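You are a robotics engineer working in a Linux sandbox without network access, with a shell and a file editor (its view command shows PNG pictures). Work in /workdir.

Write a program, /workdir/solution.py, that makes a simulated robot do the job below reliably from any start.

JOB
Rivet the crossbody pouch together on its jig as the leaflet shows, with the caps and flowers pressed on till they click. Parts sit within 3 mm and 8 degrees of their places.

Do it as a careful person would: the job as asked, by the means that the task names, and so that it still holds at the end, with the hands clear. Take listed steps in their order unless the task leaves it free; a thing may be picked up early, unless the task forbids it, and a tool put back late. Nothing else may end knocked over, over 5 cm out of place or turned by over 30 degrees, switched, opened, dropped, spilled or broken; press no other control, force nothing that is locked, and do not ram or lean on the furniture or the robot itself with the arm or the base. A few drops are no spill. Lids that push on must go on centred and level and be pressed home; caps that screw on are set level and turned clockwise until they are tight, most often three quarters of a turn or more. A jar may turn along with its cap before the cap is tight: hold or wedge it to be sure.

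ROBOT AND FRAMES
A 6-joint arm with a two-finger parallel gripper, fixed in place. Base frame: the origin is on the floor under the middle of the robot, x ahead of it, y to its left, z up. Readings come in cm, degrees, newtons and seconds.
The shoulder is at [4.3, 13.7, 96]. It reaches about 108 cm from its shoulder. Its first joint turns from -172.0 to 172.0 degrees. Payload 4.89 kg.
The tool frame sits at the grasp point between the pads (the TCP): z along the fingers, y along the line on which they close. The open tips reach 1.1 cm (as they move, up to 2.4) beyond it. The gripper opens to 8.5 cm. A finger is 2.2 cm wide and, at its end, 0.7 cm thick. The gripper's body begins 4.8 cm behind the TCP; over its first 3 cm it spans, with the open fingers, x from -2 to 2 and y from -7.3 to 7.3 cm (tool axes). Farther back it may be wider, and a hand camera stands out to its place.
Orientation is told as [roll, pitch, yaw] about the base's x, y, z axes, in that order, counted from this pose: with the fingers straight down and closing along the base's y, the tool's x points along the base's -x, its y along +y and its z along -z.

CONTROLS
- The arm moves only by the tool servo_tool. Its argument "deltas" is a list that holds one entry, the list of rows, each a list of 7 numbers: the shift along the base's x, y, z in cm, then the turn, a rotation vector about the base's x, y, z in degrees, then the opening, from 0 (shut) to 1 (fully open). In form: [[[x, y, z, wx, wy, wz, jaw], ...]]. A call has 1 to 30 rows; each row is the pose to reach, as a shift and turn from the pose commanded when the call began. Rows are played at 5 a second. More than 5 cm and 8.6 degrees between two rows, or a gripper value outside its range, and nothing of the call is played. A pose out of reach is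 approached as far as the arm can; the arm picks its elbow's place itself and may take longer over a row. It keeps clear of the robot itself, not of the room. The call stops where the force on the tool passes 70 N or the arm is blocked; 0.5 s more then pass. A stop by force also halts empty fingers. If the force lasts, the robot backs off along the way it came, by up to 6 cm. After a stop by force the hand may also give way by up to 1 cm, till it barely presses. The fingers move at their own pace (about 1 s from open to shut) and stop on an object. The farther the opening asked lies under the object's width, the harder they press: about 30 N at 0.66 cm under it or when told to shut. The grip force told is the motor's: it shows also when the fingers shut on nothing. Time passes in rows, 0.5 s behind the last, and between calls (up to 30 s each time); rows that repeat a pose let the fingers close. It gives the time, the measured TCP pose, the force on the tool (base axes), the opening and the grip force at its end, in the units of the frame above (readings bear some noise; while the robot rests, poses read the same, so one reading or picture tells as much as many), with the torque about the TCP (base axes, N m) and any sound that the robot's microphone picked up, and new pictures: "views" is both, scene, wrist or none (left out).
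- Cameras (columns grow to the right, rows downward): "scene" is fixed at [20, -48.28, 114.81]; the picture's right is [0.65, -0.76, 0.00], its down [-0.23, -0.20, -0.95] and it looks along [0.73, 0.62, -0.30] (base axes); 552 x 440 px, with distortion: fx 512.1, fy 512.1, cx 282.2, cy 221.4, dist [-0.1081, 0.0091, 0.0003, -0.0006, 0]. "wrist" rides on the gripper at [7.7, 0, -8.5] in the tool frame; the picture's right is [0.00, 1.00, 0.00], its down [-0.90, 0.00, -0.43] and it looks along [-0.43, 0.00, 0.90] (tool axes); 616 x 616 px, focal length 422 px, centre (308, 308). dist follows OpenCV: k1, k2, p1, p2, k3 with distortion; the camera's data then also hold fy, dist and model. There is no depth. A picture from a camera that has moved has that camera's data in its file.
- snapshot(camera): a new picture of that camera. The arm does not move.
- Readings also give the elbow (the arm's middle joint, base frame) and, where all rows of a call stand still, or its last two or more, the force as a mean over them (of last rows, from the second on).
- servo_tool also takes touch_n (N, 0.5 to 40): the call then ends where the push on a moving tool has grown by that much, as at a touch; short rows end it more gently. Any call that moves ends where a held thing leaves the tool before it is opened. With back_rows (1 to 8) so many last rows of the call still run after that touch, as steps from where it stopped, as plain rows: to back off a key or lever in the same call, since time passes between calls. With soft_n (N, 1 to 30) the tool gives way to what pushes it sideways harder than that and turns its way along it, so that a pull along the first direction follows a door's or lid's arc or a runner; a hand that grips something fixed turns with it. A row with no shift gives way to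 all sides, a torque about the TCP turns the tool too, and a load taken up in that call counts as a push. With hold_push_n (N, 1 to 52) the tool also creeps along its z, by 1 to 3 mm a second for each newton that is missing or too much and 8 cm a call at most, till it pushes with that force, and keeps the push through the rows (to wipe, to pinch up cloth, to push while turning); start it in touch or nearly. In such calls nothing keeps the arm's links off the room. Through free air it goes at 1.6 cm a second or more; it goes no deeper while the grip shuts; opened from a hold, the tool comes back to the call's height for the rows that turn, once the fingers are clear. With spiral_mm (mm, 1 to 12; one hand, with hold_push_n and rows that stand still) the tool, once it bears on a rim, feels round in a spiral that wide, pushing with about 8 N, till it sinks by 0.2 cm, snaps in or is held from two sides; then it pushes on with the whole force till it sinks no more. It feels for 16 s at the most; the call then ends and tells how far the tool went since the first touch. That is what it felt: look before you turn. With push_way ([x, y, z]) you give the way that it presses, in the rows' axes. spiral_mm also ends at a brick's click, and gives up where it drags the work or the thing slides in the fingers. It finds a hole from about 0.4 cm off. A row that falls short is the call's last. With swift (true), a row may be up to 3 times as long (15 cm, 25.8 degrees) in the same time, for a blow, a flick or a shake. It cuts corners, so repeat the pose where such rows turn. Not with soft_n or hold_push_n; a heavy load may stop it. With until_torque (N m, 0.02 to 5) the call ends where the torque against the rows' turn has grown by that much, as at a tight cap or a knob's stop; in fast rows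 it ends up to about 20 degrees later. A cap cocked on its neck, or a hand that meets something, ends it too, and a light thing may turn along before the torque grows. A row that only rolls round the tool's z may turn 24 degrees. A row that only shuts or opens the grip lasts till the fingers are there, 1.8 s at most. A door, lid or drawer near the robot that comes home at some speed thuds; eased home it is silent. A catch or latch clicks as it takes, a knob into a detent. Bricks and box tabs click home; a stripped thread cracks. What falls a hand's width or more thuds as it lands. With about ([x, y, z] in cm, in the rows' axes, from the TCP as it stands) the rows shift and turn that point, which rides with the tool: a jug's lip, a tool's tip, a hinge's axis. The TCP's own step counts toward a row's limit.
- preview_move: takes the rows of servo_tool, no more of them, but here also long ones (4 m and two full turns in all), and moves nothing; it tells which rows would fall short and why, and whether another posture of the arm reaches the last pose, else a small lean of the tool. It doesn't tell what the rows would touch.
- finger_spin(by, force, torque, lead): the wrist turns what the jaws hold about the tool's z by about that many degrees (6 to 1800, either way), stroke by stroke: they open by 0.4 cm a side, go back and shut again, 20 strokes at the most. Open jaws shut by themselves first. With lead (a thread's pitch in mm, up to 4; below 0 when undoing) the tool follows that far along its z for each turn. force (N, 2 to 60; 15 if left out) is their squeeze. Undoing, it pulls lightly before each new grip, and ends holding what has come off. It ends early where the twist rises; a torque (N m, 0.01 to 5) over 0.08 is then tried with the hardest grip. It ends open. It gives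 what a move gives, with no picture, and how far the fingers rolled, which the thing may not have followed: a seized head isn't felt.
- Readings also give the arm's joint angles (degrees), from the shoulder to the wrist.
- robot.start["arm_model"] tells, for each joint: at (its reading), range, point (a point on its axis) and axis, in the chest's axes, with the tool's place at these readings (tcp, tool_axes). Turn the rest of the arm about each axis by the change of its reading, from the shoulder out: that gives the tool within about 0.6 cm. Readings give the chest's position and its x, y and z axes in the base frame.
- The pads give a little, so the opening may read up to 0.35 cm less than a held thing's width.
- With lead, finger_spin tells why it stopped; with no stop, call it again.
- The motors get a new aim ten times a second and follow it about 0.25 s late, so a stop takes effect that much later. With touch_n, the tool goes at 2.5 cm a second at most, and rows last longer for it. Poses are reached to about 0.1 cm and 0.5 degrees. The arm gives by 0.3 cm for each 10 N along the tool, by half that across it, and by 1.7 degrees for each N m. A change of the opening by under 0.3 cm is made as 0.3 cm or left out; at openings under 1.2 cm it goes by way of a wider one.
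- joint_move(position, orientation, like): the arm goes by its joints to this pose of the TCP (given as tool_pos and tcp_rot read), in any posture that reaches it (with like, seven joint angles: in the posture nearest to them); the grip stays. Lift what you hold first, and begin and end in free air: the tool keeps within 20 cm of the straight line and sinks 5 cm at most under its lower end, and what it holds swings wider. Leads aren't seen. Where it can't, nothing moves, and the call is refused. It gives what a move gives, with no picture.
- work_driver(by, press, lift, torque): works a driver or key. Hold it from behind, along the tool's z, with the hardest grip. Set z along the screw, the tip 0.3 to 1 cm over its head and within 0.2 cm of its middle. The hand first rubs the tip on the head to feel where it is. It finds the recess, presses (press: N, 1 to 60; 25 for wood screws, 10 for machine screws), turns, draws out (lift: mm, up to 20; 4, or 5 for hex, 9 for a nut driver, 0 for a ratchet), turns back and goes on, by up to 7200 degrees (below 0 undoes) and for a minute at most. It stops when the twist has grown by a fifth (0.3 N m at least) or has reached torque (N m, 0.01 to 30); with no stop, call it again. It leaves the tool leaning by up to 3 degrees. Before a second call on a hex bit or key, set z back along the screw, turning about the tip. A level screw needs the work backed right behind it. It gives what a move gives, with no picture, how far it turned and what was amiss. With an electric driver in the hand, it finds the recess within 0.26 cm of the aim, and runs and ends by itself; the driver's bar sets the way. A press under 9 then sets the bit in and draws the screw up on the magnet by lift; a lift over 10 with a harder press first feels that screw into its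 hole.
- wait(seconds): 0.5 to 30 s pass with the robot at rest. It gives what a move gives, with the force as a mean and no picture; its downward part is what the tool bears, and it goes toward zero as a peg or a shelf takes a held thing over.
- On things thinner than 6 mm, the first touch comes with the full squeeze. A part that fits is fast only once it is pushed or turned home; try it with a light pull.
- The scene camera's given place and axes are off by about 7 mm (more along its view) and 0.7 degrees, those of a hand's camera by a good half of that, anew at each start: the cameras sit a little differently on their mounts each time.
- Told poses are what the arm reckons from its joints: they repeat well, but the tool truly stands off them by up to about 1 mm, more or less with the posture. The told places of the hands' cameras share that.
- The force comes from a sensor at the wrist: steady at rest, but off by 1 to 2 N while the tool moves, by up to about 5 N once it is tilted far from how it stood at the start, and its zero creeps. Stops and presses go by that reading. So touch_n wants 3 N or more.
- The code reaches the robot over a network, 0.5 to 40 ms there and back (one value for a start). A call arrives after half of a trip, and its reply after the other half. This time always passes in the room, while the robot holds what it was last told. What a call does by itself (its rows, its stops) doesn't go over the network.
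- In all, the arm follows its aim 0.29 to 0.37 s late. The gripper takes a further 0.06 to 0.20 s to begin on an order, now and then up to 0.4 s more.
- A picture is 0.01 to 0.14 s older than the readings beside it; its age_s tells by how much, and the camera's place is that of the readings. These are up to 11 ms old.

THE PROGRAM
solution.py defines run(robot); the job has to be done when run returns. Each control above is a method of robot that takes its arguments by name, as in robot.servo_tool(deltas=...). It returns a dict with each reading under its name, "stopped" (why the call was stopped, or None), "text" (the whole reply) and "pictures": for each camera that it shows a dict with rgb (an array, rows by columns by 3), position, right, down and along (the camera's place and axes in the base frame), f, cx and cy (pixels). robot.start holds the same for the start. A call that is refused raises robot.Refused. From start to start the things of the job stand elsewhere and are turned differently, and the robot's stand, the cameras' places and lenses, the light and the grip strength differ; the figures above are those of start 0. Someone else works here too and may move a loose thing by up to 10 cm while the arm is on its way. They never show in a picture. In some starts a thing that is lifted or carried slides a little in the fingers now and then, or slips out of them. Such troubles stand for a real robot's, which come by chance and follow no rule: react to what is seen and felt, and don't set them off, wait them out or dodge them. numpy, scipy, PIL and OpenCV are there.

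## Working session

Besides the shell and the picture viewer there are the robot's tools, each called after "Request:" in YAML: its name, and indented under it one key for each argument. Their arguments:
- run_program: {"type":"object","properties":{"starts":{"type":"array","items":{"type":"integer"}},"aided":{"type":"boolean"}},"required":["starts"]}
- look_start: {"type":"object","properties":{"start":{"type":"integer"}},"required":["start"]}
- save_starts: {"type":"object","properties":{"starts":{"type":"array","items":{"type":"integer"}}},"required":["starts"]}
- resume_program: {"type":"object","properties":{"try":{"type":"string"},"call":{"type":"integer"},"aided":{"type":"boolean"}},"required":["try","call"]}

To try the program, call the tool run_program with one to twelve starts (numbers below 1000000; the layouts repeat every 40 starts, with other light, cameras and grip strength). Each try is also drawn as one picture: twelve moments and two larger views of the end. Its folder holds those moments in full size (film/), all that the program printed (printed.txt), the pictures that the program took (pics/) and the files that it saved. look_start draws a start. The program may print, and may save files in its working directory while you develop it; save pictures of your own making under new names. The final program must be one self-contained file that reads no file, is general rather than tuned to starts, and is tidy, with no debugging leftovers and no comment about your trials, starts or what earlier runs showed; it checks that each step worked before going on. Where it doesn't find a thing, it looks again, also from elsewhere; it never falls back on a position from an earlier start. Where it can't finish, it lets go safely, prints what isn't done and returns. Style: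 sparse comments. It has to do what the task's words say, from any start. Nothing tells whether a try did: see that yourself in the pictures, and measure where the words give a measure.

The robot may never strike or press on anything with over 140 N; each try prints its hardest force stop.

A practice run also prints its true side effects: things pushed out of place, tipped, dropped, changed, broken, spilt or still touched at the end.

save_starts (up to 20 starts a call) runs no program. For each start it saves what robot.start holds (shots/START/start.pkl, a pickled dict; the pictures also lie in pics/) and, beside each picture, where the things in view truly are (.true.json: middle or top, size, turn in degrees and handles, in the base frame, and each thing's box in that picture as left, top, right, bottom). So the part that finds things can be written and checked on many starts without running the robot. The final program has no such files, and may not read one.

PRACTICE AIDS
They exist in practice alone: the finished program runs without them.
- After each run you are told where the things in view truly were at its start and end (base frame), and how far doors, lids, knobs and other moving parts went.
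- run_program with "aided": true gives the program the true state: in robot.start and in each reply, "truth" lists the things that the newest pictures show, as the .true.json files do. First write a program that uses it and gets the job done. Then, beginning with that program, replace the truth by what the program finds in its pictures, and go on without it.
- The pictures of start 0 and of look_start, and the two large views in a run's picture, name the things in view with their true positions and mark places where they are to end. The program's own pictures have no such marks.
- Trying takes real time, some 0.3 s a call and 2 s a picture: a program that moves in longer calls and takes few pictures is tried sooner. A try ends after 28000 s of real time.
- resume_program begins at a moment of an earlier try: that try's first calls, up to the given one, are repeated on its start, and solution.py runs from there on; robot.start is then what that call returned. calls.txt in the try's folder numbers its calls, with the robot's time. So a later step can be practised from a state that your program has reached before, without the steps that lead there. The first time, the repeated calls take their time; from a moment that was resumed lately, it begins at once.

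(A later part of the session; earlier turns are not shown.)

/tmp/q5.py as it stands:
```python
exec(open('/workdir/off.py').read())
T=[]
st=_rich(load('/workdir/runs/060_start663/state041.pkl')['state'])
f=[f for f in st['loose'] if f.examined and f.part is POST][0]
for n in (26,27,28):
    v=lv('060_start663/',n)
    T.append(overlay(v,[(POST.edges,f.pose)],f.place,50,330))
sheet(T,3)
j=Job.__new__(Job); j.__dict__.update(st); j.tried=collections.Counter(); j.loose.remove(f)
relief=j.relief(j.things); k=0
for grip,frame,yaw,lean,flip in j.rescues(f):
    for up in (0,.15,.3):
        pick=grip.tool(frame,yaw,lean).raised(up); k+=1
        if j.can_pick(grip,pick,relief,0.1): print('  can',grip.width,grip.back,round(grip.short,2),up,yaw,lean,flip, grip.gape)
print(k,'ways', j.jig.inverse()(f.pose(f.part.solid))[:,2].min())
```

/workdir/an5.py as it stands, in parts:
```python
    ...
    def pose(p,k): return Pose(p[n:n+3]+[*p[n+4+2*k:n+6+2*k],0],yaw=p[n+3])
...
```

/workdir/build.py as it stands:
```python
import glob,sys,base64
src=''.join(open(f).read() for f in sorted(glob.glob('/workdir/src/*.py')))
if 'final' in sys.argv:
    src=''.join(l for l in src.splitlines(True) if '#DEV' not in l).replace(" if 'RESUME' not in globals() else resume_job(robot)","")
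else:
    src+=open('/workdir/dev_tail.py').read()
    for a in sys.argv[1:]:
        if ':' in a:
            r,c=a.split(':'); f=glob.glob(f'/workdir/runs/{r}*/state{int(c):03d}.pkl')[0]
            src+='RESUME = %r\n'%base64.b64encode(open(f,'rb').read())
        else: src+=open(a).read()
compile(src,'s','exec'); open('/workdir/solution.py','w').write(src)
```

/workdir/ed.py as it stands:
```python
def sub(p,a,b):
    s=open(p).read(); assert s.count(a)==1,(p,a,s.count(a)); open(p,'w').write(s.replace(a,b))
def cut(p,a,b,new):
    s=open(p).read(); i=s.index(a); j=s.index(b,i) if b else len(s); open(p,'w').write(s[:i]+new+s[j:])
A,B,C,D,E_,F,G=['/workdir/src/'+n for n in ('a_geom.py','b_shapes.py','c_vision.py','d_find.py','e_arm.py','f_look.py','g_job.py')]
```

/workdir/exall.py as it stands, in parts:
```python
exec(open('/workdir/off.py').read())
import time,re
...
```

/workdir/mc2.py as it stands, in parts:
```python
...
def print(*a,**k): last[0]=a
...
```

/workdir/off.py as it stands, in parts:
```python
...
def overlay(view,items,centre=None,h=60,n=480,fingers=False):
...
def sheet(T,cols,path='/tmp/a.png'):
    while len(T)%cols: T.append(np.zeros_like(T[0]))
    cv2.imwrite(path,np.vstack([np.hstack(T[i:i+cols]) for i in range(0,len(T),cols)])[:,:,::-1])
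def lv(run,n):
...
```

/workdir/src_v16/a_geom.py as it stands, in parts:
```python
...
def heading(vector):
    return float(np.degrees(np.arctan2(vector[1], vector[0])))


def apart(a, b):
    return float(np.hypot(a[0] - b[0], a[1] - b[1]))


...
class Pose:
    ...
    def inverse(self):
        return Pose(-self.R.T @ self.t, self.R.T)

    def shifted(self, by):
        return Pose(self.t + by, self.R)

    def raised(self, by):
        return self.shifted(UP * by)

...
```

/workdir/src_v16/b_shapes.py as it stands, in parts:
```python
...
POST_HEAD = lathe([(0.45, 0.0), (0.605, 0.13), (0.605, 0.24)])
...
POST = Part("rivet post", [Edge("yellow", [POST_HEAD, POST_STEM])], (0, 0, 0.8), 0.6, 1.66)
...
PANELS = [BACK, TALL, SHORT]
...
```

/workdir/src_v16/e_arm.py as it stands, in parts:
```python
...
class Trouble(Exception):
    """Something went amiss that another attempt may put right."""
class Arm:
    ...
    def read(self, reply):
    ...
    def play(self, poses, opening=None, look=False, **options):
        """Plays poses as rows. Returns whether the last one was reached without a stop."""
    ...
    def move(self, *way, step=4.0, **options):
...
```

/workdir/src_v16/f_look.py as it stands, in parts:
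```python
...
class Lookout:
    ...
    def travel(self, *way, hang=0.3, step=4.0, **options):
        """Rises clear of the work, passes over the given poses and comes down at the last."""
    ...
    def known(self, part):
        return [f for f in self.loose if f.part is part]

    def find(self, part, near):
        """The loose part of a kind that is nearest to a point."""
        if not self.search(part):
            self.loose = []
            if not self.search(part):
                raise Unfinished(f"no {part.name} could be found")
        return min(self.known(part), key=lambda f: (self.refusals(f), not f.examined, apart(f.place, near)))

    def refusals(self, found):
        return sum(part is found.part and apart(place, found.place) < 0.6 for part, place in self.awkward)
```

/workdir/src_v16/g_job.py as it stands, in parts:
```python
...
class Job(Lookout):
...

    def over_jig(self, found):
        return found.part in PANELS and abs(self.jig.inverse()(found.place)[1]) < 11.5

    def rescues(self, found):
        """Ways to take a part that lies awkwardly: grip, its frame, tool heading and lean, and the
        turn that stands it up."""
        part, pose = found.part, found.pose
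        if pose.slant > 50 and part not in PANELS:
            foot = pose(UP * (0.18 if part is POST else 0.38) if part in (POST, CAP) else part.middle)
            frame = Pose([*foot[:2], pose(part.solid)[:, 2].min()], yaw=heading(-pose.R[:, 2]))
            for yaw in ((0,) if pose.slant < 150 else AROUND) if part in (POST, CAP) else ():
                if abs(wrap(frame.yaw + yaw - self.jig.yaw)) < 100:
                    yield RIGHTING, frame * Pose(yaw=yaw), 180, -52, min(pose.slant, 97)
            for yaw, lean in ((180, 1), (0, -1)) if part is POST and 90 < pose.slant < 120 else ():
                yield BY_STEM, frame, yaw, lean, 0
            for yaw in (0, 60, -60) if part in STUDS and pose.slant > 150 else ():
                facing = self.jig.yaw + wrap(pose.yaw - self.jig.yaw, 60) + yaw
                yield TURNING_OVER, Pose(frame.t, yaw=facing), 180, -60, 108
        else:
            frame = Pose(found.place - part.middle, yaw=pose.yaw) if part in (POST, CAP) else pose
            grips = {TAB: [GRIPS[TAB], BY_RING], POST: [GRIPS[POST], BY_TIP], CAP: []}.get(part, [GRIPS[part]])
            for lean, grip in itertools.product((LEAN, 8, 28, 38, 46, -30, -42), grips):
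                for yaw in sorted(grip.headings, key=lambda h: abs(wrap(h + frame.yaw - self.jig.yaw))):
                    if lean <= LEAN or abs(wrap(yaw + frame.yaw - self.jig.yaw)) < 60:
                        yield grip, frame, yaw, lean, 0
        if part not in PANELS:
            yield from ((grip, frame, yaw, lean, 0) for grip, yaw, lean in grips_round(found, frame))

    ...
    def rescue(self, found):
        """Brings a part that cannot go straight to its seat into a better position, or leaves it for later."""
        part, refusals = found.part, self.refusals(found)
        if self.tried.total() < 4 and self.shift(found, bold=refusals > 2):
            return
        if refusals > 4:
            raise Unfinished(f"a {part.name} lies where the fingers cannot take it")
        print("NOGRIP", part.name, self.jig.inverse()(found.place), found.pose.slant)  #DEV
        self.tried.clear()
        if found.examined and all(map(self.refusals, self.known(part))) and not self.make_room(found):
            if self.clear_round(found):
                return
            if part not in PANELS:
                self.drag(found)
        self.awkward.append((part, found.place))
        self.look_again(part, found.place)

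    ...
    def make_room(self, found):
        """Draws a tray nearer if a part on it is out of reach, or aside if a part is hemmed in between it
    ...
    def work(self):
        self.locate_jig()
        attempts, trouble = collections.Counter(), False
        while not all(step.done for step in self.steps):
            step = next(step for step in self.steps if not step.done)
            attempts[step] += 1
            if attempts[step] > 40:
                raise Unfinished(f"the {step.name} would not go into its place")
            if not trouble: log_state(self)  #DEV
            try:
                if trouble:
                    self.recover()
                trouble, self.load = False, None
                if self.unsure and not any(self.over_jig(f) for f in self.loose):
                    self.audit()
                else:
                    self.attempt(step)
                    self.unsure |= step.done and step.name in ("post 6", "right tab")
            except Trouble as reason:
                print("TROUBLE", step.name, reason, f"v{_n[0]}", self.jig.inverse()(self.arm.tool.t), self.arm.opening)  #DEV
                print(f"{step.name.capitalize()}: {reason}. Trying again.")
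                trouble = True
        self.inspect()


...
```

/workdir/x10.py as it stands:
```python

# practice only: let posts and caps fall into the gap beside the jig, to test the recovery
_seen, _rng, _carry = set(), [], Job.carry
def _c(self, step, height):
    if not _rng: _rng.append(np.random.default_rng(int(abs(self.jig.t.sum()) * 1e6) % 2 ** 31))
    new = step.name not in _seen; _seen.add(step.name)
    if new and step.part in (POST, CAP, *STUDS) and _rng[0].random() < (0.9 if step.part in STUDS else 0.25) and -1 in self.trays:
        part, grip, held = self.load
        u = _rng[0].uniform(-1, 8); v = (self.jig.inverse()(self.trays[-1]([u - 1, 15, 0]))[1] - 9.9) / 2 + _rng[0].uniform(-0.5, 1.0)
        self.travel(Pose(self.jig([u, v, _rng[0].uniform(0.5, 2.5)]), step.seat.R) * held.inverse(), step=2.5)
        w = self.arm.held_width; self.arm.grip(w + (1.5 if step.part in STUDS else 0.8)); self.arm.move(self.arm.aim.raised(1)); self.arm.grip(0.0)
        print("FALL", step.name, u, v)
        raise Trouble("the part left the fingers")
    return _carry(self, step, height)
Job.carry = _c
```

```bash
cd /workdir && python - <<'E'
from ed import *
sub(G,'''    def over_jig(self, found):
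        return found.part in PANELS and abs(self.jig.inverse()(found.place)[1]) < 11.5

''','')
sub(F,'''    def find(self, part, near):
        """The loose part of a kind that is nearest to a point."""
''','''    def over_jig(self, found):
        u, v, _ = self.jig.inverse()(found.place)
        return abs(v) < 11.5 if found.part in PANELS else abs(v) < 8.5 and u > -2.8

    def find(self, part, near):
        """The loose part of a kind to take next: one that is in the way on the jig, else the handiest."""
''')
sub(F,'''        return min(self.known(part), key=lambda f: (self.refusals(f), not f.examined, apart(f.place, near)))
''','''        return min(self.known(part),
                   key=lambda f: (not self.over_jig(f), self.refusals(f), not f.examined, apart(f.place, near)))
''')
sub(G,'''not any(self.over_jig(f) for f in self.loose)''','''not any(f.part in PANELS and self.over_jig(f) for f in self.loose)''')
sub(G,'''        if found.examined and all(map(self.refusals, self.known(part))) and not self.make_room(found):
''','''        urgent = self.over_jig(found) or all(map(self.refusals, self.known(part)))
        if found.examined and urgent and not self.make_room(found):
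''')
sub(G,'''            frame = Pose([*foot[:2], pose(part.solid)[:, 2].min()], yaw=heading(-pose.R[:, 2]))
''','''            floor = pose(POST_HEAD if part is POST else part.solid)[:, 2].min()
            frame = Pose([*foot[:2], floor], yaw=heading(-pose.R[:, 2]))
''')
E
python /tmp/q5.py | awk 'NR<8 || /ways|EXAM/'; python build.py x10.py
```

```text
  can 1.18 0.0 0.0 0 180 -52 97 2.3
  can 1.18 0.0 0.0 0.15 180 -52 97 2.3
  can 1.18 0.0 0.0 0.3 180 -52 97 2.3
  can 0.48 0.45 0.0 0.3 180 1 0 1.6
  can 0.48 0.45 0.0 0.3 0 -1 0 1.6
  can 1.2 0.35 0.0 0 0 18.0 0 2.2
  can 1.2 0.35 0.0 0.15 0 18.0 0 2.2
2049 ways -0.2445491650469478
```

```bash
cd /workdir && cat > x11.py <<'E'

# practice only: let small parts fall onto the jig near the seats, to test the recovery
_seen, _rng, _carry = set(), [], Job.carry
def _c(self, step, height):
    if not _rng: _rng.append(np.random.default_rng(int(abs(self.jig.t.sum()) * 1e6) % 2 ** 31))
    r = _rng[0]
    new = step.name not in _seen; _seen.add(step.name)
    if new and step.part not in PANELS and r.random() < (0.5 if step.part is POST else 0.3):
        part, grip, held = self.load
        at = step.seat.shifted([r.uniform(-2.5, 0.5), r.uniform(-1.5, 1.5), r.uniform(2.0, 3.0)])
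        self.travel(at * held.inverse(), step=2.5)
        w = self.arm.held_width; self.arm.held_width = None
        self.arm.play([self.arm.aim.shifted([0.6 * k, 0, 0.1 * k]) for k in (1, 2, 3, 3)], min(w + 1.2, 8))
        self.arm.move(self.arm.aim.raised(1)); self.arm.grip(0.0)
        print("FALL", step.name, self.jig.inverse()(at.t))
        raise Trouble("the part left the fingers")
    return _carry(self, step, height)
Job.carry = _c
E
python build.py x11.py
```

```text
(no output)
```

Request:
run_program:
  starts: [703,714,725,736,747]

```text
start 703: the program ran to its end; ended at 1746 s after 817 calls; force stops 0; side effects: none; picture: runs/061_start703/film.png
truly, at the start (base frame, cm): rivet post middle [78.6, 4.9, 76.3], turned -87.0 degrees; rivet post middle [78.9, 0.7, 76.3], turned -87.0 degrees; rivet post middle [79.1, -3.5, 76.3], turned -87.0 degrees; rivet post middle [82.8, 5.1, 76.3], turned -87.0 degrees; rivet post middle [83.1, 0.9, 76.3], turned -87.0 degrees; rivet post middle [83.3, -3.2, 76.3], turned -87.0 degrees; back panel middle [85.6, 55.9, 76.2], turned -90.0 degrees; tall pocket middle [85.3, 41.9, 76.2], turned -90.0 degrees; short pocket middle [91.5, -13.7, 76.2], turned -87.0 degrees; strap tab middle [80.6, -10.4, 76.0], turned -87.0 degrees; strap tab middle [81.0, -17.4, 76.0], turned -87.0 degrees; rivet cap middle [87.0, 5.4, 76.0], turned -87.0 degrees; rivet cap middle [87.3, 1.2, 76.0], turned -87.0 degrees; rivet cap middle [87.5, -3.0, 76.0], turned -87.0 degrees; rivet cap middle [91.2, 5.6, 76.0], turned -87.0 degrees; rivet cap middle [91.5, 1.4, 76.0], turned -87.0 degrees
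truly, at the end (base frame, cm): back panel middle [94.1, 21.6, 77.1], turned -90.0 degrees; tall pocket middle [92.1, 21.5, 77.3], turned -90.0 degrees; short pocket middle [90.1, 21.5, 77.6], turned -90.0 degrees; strap tab middle [98.7, 28.1, 77.5], turned 91.0 degrees; strap tab middle [98.9, 15.0, 77.5], turned -90.0 degrees; rivet cap middle [98.8, 17.1, 77.7], turned -86.0 degrees; rivet cap middle [94.9, 17.1, 77.7], turned -86.0 degrees; rivet cap middle [85.3, 25.9, 77.7], turned -86.0 degrees; rivet cap middle [98.9, 25.9, 77.7], turned -86.0 degrees; rivet cap middle [94.8, 25.9, 77.7], turned -86.0 degrees; rivet cap middle [85.3, 17.1, 77.7], turned -155.0 degrees; felt flower middle [88.2, 23.1, 77.8], turned -88.0 degrees; felt flower middle [90.0, 19.6, 77.8], turned -90.0 degrees; rivet jig middle [94.0, 21.5, 76.1], turned -90.0 degrees; crossbody pouch leaflet middle [118.5, 21.5, 88.3], turned -90.0 degrees; rivet tray middle [87.1, -6.4, 75.6], turned -87.0 degrees
Done: the pouch is riveted together.

start 714: the program ran to its end; ended at 874 s after 379 calls; force stops 0; side effects: none; picture: runs/061_start714/film.png
truly, at the start (base frame, cm): rivet post middle [80.0, 4.8, 76.3], turned -94.0 degrees; rivet post middle [79.7, 0.6, 76.3], turned -94.0 degrees; rivet post middle [79.4, -3.6, 76.3], turned -94.0 degrees; rivet post middle [84.2, 4.5, 76.3], turned -94.0 degrees; rivet post middle [83.9, 0.3, 76.3], turned -94.0 degrees; rivet post middle [83.6, -3.9, 76.3], turned -94.0 degrees; back panel middle [87.2, 55.5, 76.2], turned -92.0 degrees; tall pocket middle [86.4, 41.5, 76.2], turned -92.0 degrees; short pocket middle [90.4, -15.2, 76.2], turned -94.0 degrees; strap tab middle [80.0, -10.6, 76.0],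 turned -94.0 degrees; strap tab middle [79.5, -17.6, 76.0], turned -94.0 degrees; rivet cap middle [88.4, 4.2, 76.0], turned -94.0 degrees; rivet cap middle [88.1, 0.1, 76.0], turned -94.0 degrees; rivet cap middle [87.8, -4.1, 76.0], turned -94.0 degrees; rivet cap middle [92.5, 4.0, 76.0], turned -94.0 degrees; rivet cap middle [92.3, -0.2, 76.0], turned -94.0 degrees
truly, at the end (base frame, cm): back panel middle [94.0, 21.6, 77.1], turned -90.0 degrees; tall pocket middle [92.1, 21.6, 77.3], turned -90.0 degrees; short pocket middle [90.1, 21.6, 77.6], turned -90.0 degrees; strap tab middle [98.8, 28.1, 77.5], turned 90.0 degrees; strap tab middle [98.9, 15.0, 77.5], turned -86.0 degrees; rivet cap middle [98.8, 17.1, 77.7], turned -158.0 degrees; rivet cap middle [94.8, 17.1, 77.7], turned -68.0 degrees; rivet cap middle [85.3, 25.9, 77.7], turned -95.0 degrees; rivet cap middle [98.8, 25.9, 77.7], turned -94.0 degrees; rivet cap middle [94.8, 25.9, 77.7], turned 112.0 degrees; rivet cap middle [85.3, 17.1, 77.7], turned -94.0 degrees; felt flower middle [88.2, 23.2, 77.8], turned -91.0 degrees; felt flower middle [90.0, 19.7, 77.8], turned -148.0 degrees; rivet jig middle [94.0, 21.5, 76.1], turned -90.0 degrees; crossbody pouch leaflet middle [118.5, 21.5, 88.3], turned -90.0 degrees; panel tray middle [87.0, 48.5, 75.6], turned -92.0 degrees
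Done: the pouch is riveted together.

start 725: the program ran to its end; ended at 761 s after 341 calls; force stops 0; side effects: none; picture: runs/061_start725/film.png
truly, at the start (base frame, cm): rivet post middle [75.2, 4.3, 76.3], turned -90.0 degrees; rivet post middle [75.2, 0.1, 76.3], turned -90.0 degrees; rivet post middle [75.2, -4.1, 76.3], turned -90.0 degrees; rivet post middle [79.4, 4.3, 76.3], turned -90.0 degrees; rivet post middle [79.4, 0.1, 76.3], turned -90.0 degrees; rivet post middle [79.4, -4.1, 76.3], turned -90.0 degrees; back panel middle [82.6, 58.9, 76.2], turned -88.0 degrees; tall pocket middle [82.6, 44.9, 76.2], turned -88.0 degrees; short pocket middle [86.9, -15.0, 76.2], turned -90.0 degrees; strap tab middle [76.2, -11.1, 76.0], turned -90.0 degrees; strap tab middle [76.2, -18.1, 76.0], turned -90.0 degrees; rivet cap middle [83.6, 4.3, 76.0], turned -90.0 degrees; rivet cap middle [83.6, 0.1, 76.0], turned -90.0 degrees; rivet cap middle [83.6, -4.1, 76.0], turned -90.0 degrees; rivet cap middle [87.8, 4.3, 76.0], turned -90.0 degrees; rivet cap middle [87.8, 0.1, 76.0], turned -90.0 degrees
truly, at the end (base frame, cm): back panel middle [89.1, 21.5, 77.1], turned -90.0 degrees; tall pocket middle [87.1, 21.5, 77.3], turned -90.0 degrees; short pocket middle [85.1, 21.5, 77.6], turned -90.0 degrees; strap tab middle [93.8, 28.0, 77.5], turned 90.0 degrees; strap tab middle [93.8, 14.9, 77.5], turned -91.0 degrees; rivet cap middle [93.8, 17.1, 77.7], turned -90.0 degrees; rivet cap middle [89.8, 17.1, 77.7], turned -90.0 degrees; rivet cap middle [80.3, 25.9, 77.7], turned -89.0 degrees; rivet cap middle [93.9, 25.9, 77.7], turned -90.0 degrees; rivet cap middle [89.8, 25.9, 77.7], turned -90.0 degrees; rivet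 cap middle [80.3, 17.1, 77.7], turned -91.0 degrees; felt flower middle [83.2, 23.1, 77.8], turned -32.0 degrees; felt flower middle [85.0, 19.6, 77.8], turned -90.0 degrees; rivet jig middle [89.0, 21.5, 76.1], turned -90.0 degrees; crossbody pouch leaflet middle [113.5, 21.5, 88.3], turned -90.0 degrees; rivet tray middle [83.0, -7.5, 75.6], turned -90.0 degrees
Done: the pouch is riveted together.

start 736: the program ran to its end; ended at 902 s after 389 calls; force stops 0; side effects: none; picture: runs/061_start736/film.png
truly, at the start (base frame, cm): rivet post middle [74.9, -0.9, 76.3], turned -91.0 degrees; rivet post middle [74.8, -5.1, 76.3], turned -91.0 degrees; rivet post middle [74.7, -9.3, 76.3], turned -91.0 degrees; rivet post middle [79.1, -0.9, 76.3], turned -91.0 degrees; rivet post middle [79.0, -5.1, 76.3], turned -91.0 degrees; rivet post middle [78.9, -9.3, 76.3], turned -91.0 degrees; back panel middle [82.2, 50.9, 76.2], turned -91.0 degrees; tall pocket middle [81.6, 36.9, 76.2], turned -91.0 degrees; short pocket middle [86.3, -20.4, 76.2], turned -91.0 degrees; strap tab middle [75.7, -16.3, 76.0], turned -91.0 degrees; strap tab middle [75.5, -23.3, 76.0], turned -91.0 degrees; rivet cap middle [83.3, -1.0, 76.0], turned -91.0 degrees; rivet cap middle [83.2, -5.2, 76.0], turned -91.0 degrees; rivet cap middle [83.1, -9.4, 76.0], turned -91.0 degrees; rivet cap middle [87.5, -1.1, 76.0], turned -91.0 degrees; rivet cap middle [87.4, -5.3, 76.0], turned -91.0 degrees
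truly, at the end (base frame, cm): back panel middle [89.0, 16.5, 77.1], turned -90.0 degrees; tall pocket middle [87.1, 16.5, 77.3], turned -90.0 degrees; short pocket middle [85.1, 16.5, 77.6], turned -90.0 degrees; strap tab middle [93.8, 23.1, 77.5], turned 91.0 degrees; strap tab middle [93.8, 9.9, 77.5], turned -92.0 degrees; rivet cap middle [93.8, 12.1, 77.7], turned -91.0 degrees; rivet cap middle [89.8, 12.1, 77.7], turned -91.0 degrees; rivet cap middle [80.3, 20.9, 77.7], turned -91.0 degrees; rivet cap middle [93.8, 20.9, 77.7], turned -91.0 degrees; rivet cap middle [89.8, 20.9, 77.7], turned -92.0 degrees; rivet cap middle [80.3, 12.1, 77.7], turned 20.0 degrees; felt flower middle [83.2, 18.1, 77.8], turned -90.0 degrees; felt flower middle [85.0, 14.6, 77.8], turned -92.0 degrees; rivet jig middle [89.0, 16.5, 76.1], turned -90.0 degrees; crossbody pouch leaflet middle [113.5, 16.5, 88.3], turned -90.0 degrees; panel tray middle [82.1, 43.9, 75.6], turned -91.0 degrees
Done: the pouch is riveted together.

start 747: the program ran to its end; ended at 711 s after 307 calls; force stops 0; side effects: none; picture: runs/061_start747/film.png
truly, at the start (base frame, cm): rivet post middle [65.2, -0.7, 76.3], turned -90.0 degrees; rivet post middle [65.2, -4.9, 76.3], turned -90.0 degrees; rivet post middle [65.2, -9.1, 76.3], turned -90.0 degrees; rivet post middle [69.4, -0.7, 76.3], turned -90.0 degrees; rivet post middle [69.4, -4.9, 76.3], turned -90.0 degrees; rivet post middle [69.4, -9.1, 76.3], turned -90.0 degrees; back panel middle [73.0, 52.5, 76.2], turned -90.0 degrees; tall pocket middle [72.6, 38.5, 76.2], turned -90.0 degrees; short pocket middle [76.9, -20.0, 76.2], turned -90.0 degrees; strap tab middle [66.2, -16.1, 76.0],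 turned -90.0 degrees; strap tab middle [66.2, -23.1, 76.0], turned -90.0 degrees; rivet cap middle [73.6, -0.7, 76.0], turned -90.0 degrees; rivet cap middle [73.6, -4.9, 76.0], turned -90.0 degrees; rivet cap middle [77.8, -0.7, 76.0], turned -90.0 degrees; rivet cap middle [77.8, -4.9, 76.0], turned -90.0 degrees; rivet cap middle [77.8, -9.1, 76.0], turned -90.0 degrees
truly, at the end (base frame, cm): back panel middle [79.1, 16.5, 77.1], turned -90.0 degrees; tall pocket middle [77.1, 16.5, 77.3], turned -90.0 degrees; short pocket middle [75.2, 16.5, 77.6], turned -90.0 degrees; strap tab middle [83.8, 23.1, 77.5], turned 91.0 degrees; strap tab middle [83.8, 9.9, 77.5], turned -91.0 degrees; rivet cap middle [83.8, 12.1, 77.7], turned -90.0 degrees; rivet cap middle [79.8, 12.1, 77.7], turned -90.0 degrees; rivet cap middle [70.3, 20.9, 77.7], turned -90.0 degrees; rivet cap middle [83.8, 20.9, 77.7], turned -90.0 degrees; rivet cap middle [79.8, 20.9, 77.7], turned -88.0 degrees; rivet cap middle [70.3, 12.1, 77.7], turned -90.0 degrees; felt flower middle [73.3, 18.1, 77.8], turned -90.0 degrees; felt flower middle [75.1, 14.6, 77.8], turned -90.0 degrees; rivet jig middle [79.0, 16.5, 76.1], turned -90.0 degrees; crossbody pouch leaflet middle [103.5, 16.5, 88.3], turned -90.0 degrees; panel tray middle [73.0, 45.5, 75.6], turned -90.0 degrees
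Done: the pouch is riveted together.
```

```bash
cd /workdir && cp final_v14.py solution.py && cp -r src src_v17 && grep -E "^(FALL|RESCUE|TROUBLE|NOGRIP|DRAG|SWEEP|BAD|NO |==)" runs/061_start703/log.txt | cut -c1-150 | awk '!/^==/ || NR%1==0' | head -120
```

```text
== step 0 call 6 t 18.9
FALL post 1 [12.42  5.4   2.11]
TROUBLE post 1 the part left the fingers v9 [13.94  5.38  6.57] 0.0
== step 0 call 20 t 52.8
NOGRIP rivet post [10.12  3.76  0.25] 94.6424201020449
DRAG [-0.5   0.87  0.  ] [96.   25.45 79.8 ] 0.7898741290051845
== step 0 call 28 t 78.6
NOGRIP rivet post [9.79 4.72 0.25] 93.86825723307044
DRAG [-0.26  0.97  0.  ] [95.47 25.76 79.79] 0.8890025038180767
== step 0 call 36 t 105.8
NOGRIP rivet post [9.76 4.95 0.26] 94.08705007554839
DRAG [-0.26  0.97  0.  ] [95.5  25.86 79.8 ] 0.9011902970017047
== step 0 call 44 t 132.4
RESCUE rivet post (1.2, 0.35, 0.0) 0.0 -180 18.0 0 to [ -0.12 -27.86   1.85]
== step 0 call 57 t 170.1
RESCUE rivet post (1.18, 0.0, 0.0) 0.0 180 -52 97 to [ -4.65 -20.06   2.36]
== step 0 call 72 t 213.7
TROUBLE post 1 the post 1 will not go in v37 [13.34  4.16  3.22] 0.48
== step 0 call 123 t 305.2
TROUBLE post 1 the post 1 will not go in v44 [13.38  4.18  3.33] 0.48
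== step 0 call 177 t 401.5
TROUBLE post 1 the post 1 will not go in v51 [13.27  4.19  3.23] 0.48
== step 0 call 232 t 499.3
TROUBLE post 1 the post 1 will not go in v58 [13.31  4.14  3.28] 0.48
== step 0 call 293 t 605.0
TROUBLE post 1 the post 1 will not go in v65 [13.36  4.18  3.23] 0.48
== step 0 call 350 t 705.3
== step 1 call 359 t 731.2
== step 2 call 369 t 751.6
TROUBLE post 3 the post 3 will not go in v78 [9.35 4.2  3.27] 0.48
== step 2 call 431 t 865.5
TROUBLE post 3 the post 3 will not go in v89 [9.4  4.16 3.22] 0.48
== step 2 call 487 t 965.2
== step 3 call 497 t 986.0
FALL post 4 [ 7.58 -5.4   1.83]
TROUBLE post 4 the part left the fingers v99 [ 9.15 -5.39  6.16] 0.0
== step 3 call 514 t 1054.3
TROUBLE post 4 the rivet post is not where it was v108 [ -0.86 -24.61   5.14] 2.05
== step 3 call 519 t 1067.9
== step 3 call 522 t 1077.0
== step 4 call 532 t 1095.6
== step 4 call 535 t 1105.6
FALL post 5 [0.44 4.07 2.43]
TROUBLE post 5 the part left the fingers v121 [2.06 4.04 6.76] 0.0
== step 4 call 549 t 1139.0
== step 5 call 566 t 1167.3
== step 6 call 575 t 1185.2
== step 6 call 576 t 1188.2
== step 7 call 588 t 1215.2
== step 8 call 599 t 1237.7
== step 9 call 611 t 1262.6
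FALL left tab [13.51  3.96  2.61]
TROUBLE left tab the part left the fingers v147 [15.08  6.76  6.78] 0.0
== step 9 call 624 t 1298.0
RESCUE strap tab (1.05, 0.45, 0.0) 0.0 -90 18.0 0 to [-6.02 17.22  2.02]
== step 9 call 638 t 1340.0
== step 10 call 650 t 1373.0
== step 11 call 660 t 1395.1
== step 11 call 661 t 1397.9
== step 12 call 672 t 1420.2
== step 13 call 683 t 1441.5
== step 14 call 696 t 1466.2
== step 15 call 707 t 1487.6
== step 16 call 718 t 1510.3
FALL cap 6 [ 0.26 -4.89  3.04]
TROUBLE cap 6 the part left the fingers v174 [ 1.96 -4.92  7.2 ] 0.0
== step 16 call 728 t 1530.7
== step 16 call 734 t 1549.1
RESCUE rivet cap (1.2, 1.1, 0.0) 0.0 -180 18.0 0 to [ -4.19 -20.04   1.85]
== step 16 call 747 t 1587.2
RESCUE rivet cap (1.18, 0.0, 0.0) 0.0 180 -52 97 to [ -7.41 -21.03   1.67]
== step 16 call 762 t 1631.9
== step 17 call 775 t 1657.4
== step 18 call 789 t 1685.6
FALL pink flower [2.35 2.45 3.34]
TROUBLE pink flower the part left the fingers v197 [3.5  2.5  7.48] 0.0
== step 18 call 802 t 1716.0
```

```bash
cd /workdir && head -3 runs/061_start703/log.txt | cut -c1-200; awk '/^== step 0 call 72/,/^== step 0 call 177/' runs/061_start703/log.txt | cut -c1-170 | head -60; echo ...; awk '/^== step 0 call 350/,/^== step 2 call 431/' runs/061_start703/log.txt | cut -c1-170 | head -40; grep -l "will not go in" runs/0[456]*/log.txt runs/05[045]*/printed.txt
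```

```text
calib 23 [ 0.19  0.19 -0.6  -0.5  -0.3  -0.48 85.31 21.51 76.44  0.22] 0.009884122743370754 [0.96 0.98 1.06]
== step 0 call 6 t 18.9
note v8 [('spo', 6.1, -35.1), ('yfl', 10.0, -22.4), ('rpo', -6.8, -16.6), ('rpo', -6.5, -20.8), ('rpo', -6.2, -24.9), ('sta', -4.8, -31.8), ('sta', -4.4, -38.8), ('rpo', -2.6, -16.3), ('rpo', -2.3, -2
== step 0 call 72 t 213.7
plan rivet post 0.9 18.0 0 -60 0.41
close v36 rivet post [82.6   2.11 75.53] d [-0.02  0.01  0.  ] [-0. -0. -0.] [1.] [46]
plan rivet post 0.9 18.0 0 -60 0.41
grip rivet post 0.48 37.1 [ 0.07 -0.01 -0.01] [-0.64  0.86  0.52] 80.6
hand v37 rivet post [98.8  25.98 77.12] d [-0.02 -0.01  0.  ] [0.   0.06 0.01] [0.71] [31]
  twist 0.008127607833358752 0.5571091479696187
mark v37 socket ring [98.77 25.92 76.44] d [-0.02 -0.04 -0.  ] [-0. -0. -0.] [1. 1.] [60 48]
  probe [0. 0. 0.] [0.04 0.03 0.51] [0.05 0.03 0.29] [-0.09 -0.04 -0.12] [-1.8  0.8  5. ]
  probe [-0.11  0.    0.  ] [-0.01 -0.    0.47] [ 0.   -0.02  0.29] [-0.09  0.06 -0.12] [-1.2  0.8  4.5]
  probe [0.11 0.   0.  ] [-0.01  0.01  0.47] [ 0.   -0.    0.28] [-0.09 -0.04 -0.12] [-1.   1.4  4.5]
  probe [-0.05  0.1   0.  ] [0.02 0.01 0.55] [0.06 0.02 0.24] [-0.18 -0.34  0.35] [-1.7  0.3  4.3]
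  probe [ 0.05 -0.1   0.  ] [-0.02 -0.01  0.46] [0.01 0.02 0.25] [ 0.19 -0.14 -0.13] [-0.6  1.4  4.1]
  probe [-0.06 -0.1   0.  ] [ 0.01 -0.    0.54] [0.03 0.01 0.26] [ 0.19 -0.24 -0.13] [-2.2 -0.1  3.8]
  probe [0.06 0.1  0.  ] [-0.02  0.01  0.49] [-0.01 -0.03  0.26] [ 0.19 -0.14 -0.13] [-2.6  0.5  4.3]
  probe [-0.21  0.    0.  ] [0.   0.01 0.47] [ 0.04 -0.    0.28] [ 0.19 -0.04 -0.13] [-0.6  1.4  4.5]
  probe [0.21 0.   0.  ] [-0.03  0.01  0.51] [-0.03 -0.02  0.24] [ 0.   -0.24  0.21] [-2.4  1.1  4.5]
  probe [-0.17 -0.12  0.  ] [ 0.01 -0.03  0.46] [ 0.05 -0.02  0.29] [ 0.   -0.14  0.21] [-1.1  0.6  4.2]
  probe [0.17 0.12 0.  ] [0.02 0.02 0.47] [ 0.02 -0.    0.27] [ 0.   -0.24  0.21] [-0.5  0.3  4.4]
  probe [-0.17  0.12  0.  ] [-0.02 -0.01  0.56] [-0.02 -0.    0.29] [ 0.   -0.14  0.21] [-1.4  1.6  4.5]
  probe [ 0.17 -0.12  0.  ] [-0.03 -0.01  0.52] [-0.01  0.    0.26] [ 0.   -0.24 -0.19] [-1.5  0.7  4.1]
  probe [-0.06 -0.2   0.  ] [0.01 0.01 0.46] [ 0.04 -0.01  0.27] [ 0.   -0.14 -0.19] [-1.3  1.3  4.3]
  probe [0.06 0.2  0.  ] [-0.01  0.01  0.45] [-0.01  0.    0.27] [ 0.   -0.14 -0.19] [-1.1  0.1  4.1]
  probe [-0.06  0.2   0.  ] [ 0.01 -0.03  0.54] [ 0.03 -0.02  0.26] [ 0.   -0.14 -0.19] [-1.   0.6  4.3]
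  probe [ 0.06 -0.2   0.  ] [-0.04  0.01  0.47] [-0.03  0.03  0.27] [ 0.   -0.14 -0.19] [-0.9  1.3  3.7]
TROUBLE post 1 the post 1 will not go in v37 [13.34  4.16  3.22] 0.48
Post 1: the post 1 will not go in. Trying again.
note v38 [('rpo', -2.6, -19.9), ('rpo', -1.3, -19.8)] odd []
note v39 [] odd [('rivet post', 8.9, -41.6)]
EXAMINED v42 rivet post [ -2.58 -19.91  -0.08] [('rivet post', array([ -2.55, -19.93,  -0.9 ]), 0, 0, 2.71)]
== step 0 call 123 t 305.2
plan rivet post 0.9 18.0 0 0 0.42
close v43 rivet post [82.83  1.56 75.54] d [-0.01 -0.01  0.  ] [-0. -0. -0.] [1.] [45]
plan rivet post 0.9 18.0 0 0 0.42
grip rivet post 0.48 37.1 [-0.02 -0.03  0.  ] [-0.17  1.09 -0.08] 88.9
hand v44 rivet post [98.77 25.96 77.14] d [-0.07  0.   -0.  ] [0.   0.07 0.01] [0.84] [31]
  twist 0.007704748143567031 0.6732758799295595
mark v44 socket ring [98.81 25.92 76.44] d [ 0.01 -0.04 -0.  ] [-0. -0.  0.] [1. 1.] [60 47]
  probe [0. 0. 0.] [0.02 0.   0.5 ] [0.01 0.   0.31] [ 0.   -0.13 -0.09] [-1.4  0.2  4.2]
  probe [-0.11  0.    0.  ] [-0.   0.   0.5] [ 0.01 -0.01  0.31] [ 0.   -0.13 -0.09] [-1.3  0.7  3.6]
  probe [0.11 0.   0.  ] [ 0.01 -0.02  0.48] [0.02 0.   0.29] [ 0.   -0.03 -0.09] [-1.3  1.2  4.7]
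  probe [-0.05  0.1   0.  ] [-0.04 -0.01  0.51] [-0.03 -0.    0.3 ] [ 0.   -0.23  0.41] [-0.9  0.5  3.9]
  probe [ 0.05 -0.1   0.  ] [0.02 0.02 0.49] [0.02 0.02 0.28] [ 0.   -0.23  0.41] [-1.5  0.6  4.3]
  probe [-0.06 -0.1   0.  ] [-0.02 -0.    0.52] [0.01 0.02 0.29] [ 0.   -0.43 -0.09] [-1.9  0.6  3.2]
  probe [0.06 0.1  0.  ] [-0.01  0.02  0.54] [0.03 0.01 0.29] [ 0.   -0.03 -0.09] [-2.1  0.7  4.7]
  probe [-0.21  0.    0.  ] [-0.01  0.03  0.52] [-0.01  0.05  0.3 ] [ 0.1   0.17 -0.06] [-1.5  0.2  4.7]
  probe [0.21 0.   0.  ] [-0.   -0.02  0.49] [ 0.02 -0.02  0.31] [ 0.1   0.17 -0.06] [-1.1  0.8  3.5]
  probe [-0.17 -0.12  0.  ] [-0.01 -0.02  0.5 ] [-0.   -0.02  0.32] [ 0.1   0.07 -0.06] [-0.9  1.   4.3]
  probe [0.17 0.12 0.  ] [-0.01  0.02  0.51] [0.01 0.01 0.3 ] [ 0.1  -0.03 -0.06] [-1.2  0.7  4.2]
  probe [-0.17  0.12  0.  ] [0.01 0.01 0.49] [ 0.01 -0.    0.31] [ 0.1  -0.03 -0.06] [-0.5  0.   4.2]
  probe [ 0.17 -0.12  0.  ] [-0.02 -0.    0.52] [0.01 0.02 0.33] [ 0.1  -0.03 -0.06] [-1.7  0.7  4.3]
  probe [-0.06 -0.2   0.  ] [ 0.03 -0.01  0.54] [ 0.04 -0.02  0.3 ] [-0.19 -0.24  0.35] [-1.   1.4  4.3]
  probe [0.06 0.2  0.  ] [0.01 0.   0.58] [ 0.01 -0.01  0.32] [-0.09 -0.24  0.28] [-1.2  0.6  4.1]
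  probe [-0.06  0.2   0.  ] [-0.02 -0.02  0.48] [-0.01 -0.03  0.32] [-0.09 -0.24  0.28] [-1.4  0.3  3.9]
  probe [ 0.06 -0.2   0.  ] [ 0.   -0.02  0.56] [-0.02  0.    0.28] [-0.09 -0.24 -0.12] [-1.3  1.2  4.3]
TROUBLE post 1 the post 1 will not go in v44 [13.38  4.18  3.33] 0.48
Post 1: the post 1 will not go in. Trying again.
note v45 [('rpo', -5.3, -20.9), ('rpo', -4.1, -20.8)] odd []
note v46 [] odd [('rivet post', 4.7, -41.8)]
EXAMINED v49 rivet post [ -5.34 -20.89  -0.08] [('rivet post', array([ -5.31, -20.88,  -0.9 ]), 0, 0, 2.69)]
...
== step 0 call 350 t 705.3
plan rivet post 0.9 18.0 0 0 0.26
close v71 rivet post [78.65  4.9  75.56] d [ 0.04 -0.    0.  ] [-0. -0.  0.] [1.] [81]
plan rivet post 0.9 18.0 0 0 0.26
grip rivet post 0.48 36.9 [-0.02 -0.01 -0.02] [-0.01  0.27  0.23] 96.7
hand v72 rivet post [98.7  25.96 77.13] d [-0.07 -0.   -0.01] [-0.01 -0.11  0.01] [0.97] [32]
  twist 0.009803654219894042 0.7693534639925319
mark v72 socket ring [98.79 25.93 76.44] d [-0.   -0.03 -0.  ] [ 0. -0. -0.] [1. 1.] [58 46]
  probe [0. 0. 0.] [-0.02  0.01  0.53] [-0.02  0.01  0.05] [-0.01 -0.21 -0.09] [-1.   0.2  1.4]
after v73 rivet post [98.87 25.93 76.13] d [ 0.05  0.   -0.  ] [-0.16 -2.46 -0.  ] [0.95] [82]
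== step 1 call 359 t 731.2
plan rivet post 0.9 18.0 0 0 0.44
close v74 rivet post [83.3  -3.23 75.56] d [-0.06 -0.04  0.  ] [-0. -0. -0.] [1.] [82]
plan rivet post 0.9 18.0 0 0 0.44
grip rivet post 0.48 36.6 [ 0.05  0.   -0.01] [-0.46  0.43  0.46] 87.6
hand v75 rivet post [98.82 17.1  77.08] d [-0.03  0.   -0.  ] [-0.02 -0.15 -0.02] [0.88] [33]
  twist -0.02301481854681242 0.7678288660122359
mark v75 socket ring [98.8  17.12 76.44] d [-0.03 -0.04 -0.  ] [ 0. -0. -0.] [1. 1.] [60 48]
  probe [0. 0. 0.] [-0.03  0.02  0.47] [-0.02  0.03  0.02] [-0.02 -0.25 -0.02] [-0.5  0.6  1.9]
after v76 rivet post [98.85 17.13 76.13] d [ 0.02  0.02 -0.  ] [-0.42 -2.91 -0.  ] [0.88] [83]
== step 2 call 369 t 751.6
plan rivet post 0.9 18.0 0 0 0.44
close v77 rivet post [78.75  0.75 75.56] d [-0.13  0.03 -0.  ] [ 0. -0. -0.] [0.73] [81]
plan rivet post 0.9 18.0 0 0 0.44
grip rivet post 0.48 37.1 [0.   0.02 0.04] [-0.2   0.81 -0.05] 96.8
hand v78 rivet post [94.84 25.93 77.12] d [-0.01  0.01  0.  ] [ 0.02  0.22 -0.  ] [1.] [32]
  twist -0.0019710477068883847 0.857619732514128
mark v78 socket ring [94.79 25.93 76.44] d [-0.   -0.02 -0.  ] [-0. -0. -0.] [1. 1.] [61 49]
  probe [0. 0. 0.] [-0.01 -0.01  0.48] [ 0.   -0.03  0.29] [ 0.02 -0.18 -0.1 ] [-2.2  0.6  6.2]
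  probe [-0.11  0.    0.  ] [-0.03 -0.02  0.51] [ 0.   -0.01  0.31] [ 0.02 -0.08 -0.1 ] [-1.6  0.2  6.6]
  probe [0.11 0.   0.  ] [ 0.01 -0.01  0.48] [ 0.02 -0.01  0.31] [ 0.02 -0.18 -0.1 ] [-1.9  0.7  5.8]
  probe [-0.05  0.1   0.  ] [-0.03 -0.01  0.51] [-0.01 -0.01  0.3 ] [ 0.02 -0.38 -0.1 ] [-2.2  0.8  4.7]
  probe [ 0.05 -0.1   0.  ] [0.04 0.01 0.5 ] [0.05 0.02 0.31] [ 0.02 -0.38 -0.1 ] [-1.9  0.7  4.5]
  probe [-0.06 -0.1   0.  ] [0.01 0.01 0.53] [ 0.01 -0.    0.29] [ 0.02 -0.38 -0.1 ] [-1.7  1.1  4.2]
  probe [0.06 0.1  0.  ] [-0.02  0.02  0.52] [0.01 0.02 0.29] [ 0.02  0.12 -0.1 ] [-0.5 -0.4  4.7]
  probe [-0.21  0.    0.  ] [ 0.01 -0.04  0.54] [-0.01 -0.03  0.31] [ 0.11  0.22 -0.07] [-1.5  0.4  5.1]
  probe [0.21 0.   0.  ] [0.02 0.04 0.48] [0.05 0.05 0.31] [-0.17 -0.08  0.24] [-1.9  0.3  6.3]
  probe [-0.17 -0.12  0.  ] [ 0.03 -0.03  0.55] [ 0.04 -0.01  0.3 ] [-0.17  0.02  0.24] [-1.2  0.6  4. ]
  probe [0.17 0.12 0.  ] [-0.03 -0.    0.47] [-0.05  0.01  0.29] [ 0.02 -0.28 -0.1 ] [-2.  -0.5  5. ]
  probe [-0.17  0.12  0.  ] [-0.01 -0.    0.53] [ 0.   -0.    0.28] [ 0.02 -0.18 -0.1 ] [-1.4  0.2  3.9]
runs/061_start703/log.txt
```

```bash
cd /workdir && cat > /tmp/q6.py <<'E'
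exec(open('/workdir/off.py').read())
T=[]
for n,c in ((36,(82.6,2.1,76.3)),(37,(98.8,25.9,77)),(38,(82.7,1.6,76.3)),(43,(82.8,1.56,76.3)),(44,(98.8,25.9,77)),(72,(98.8,25.9,77)),(77,(78.75,.75,76.3)),(78,(94.8,25.9,77)),(89,(94.8,25.9,77))):
    v=lv('061_start703/',n)
    im=overlay(v,[],np.array(c),110,330); cv2.putText(im,str(n),(4,18),0,0.6,(255,255,0),1); T.append(im)
sheet(T,3)
E
python /tmp/q6.py
```

```text
(no output)
```

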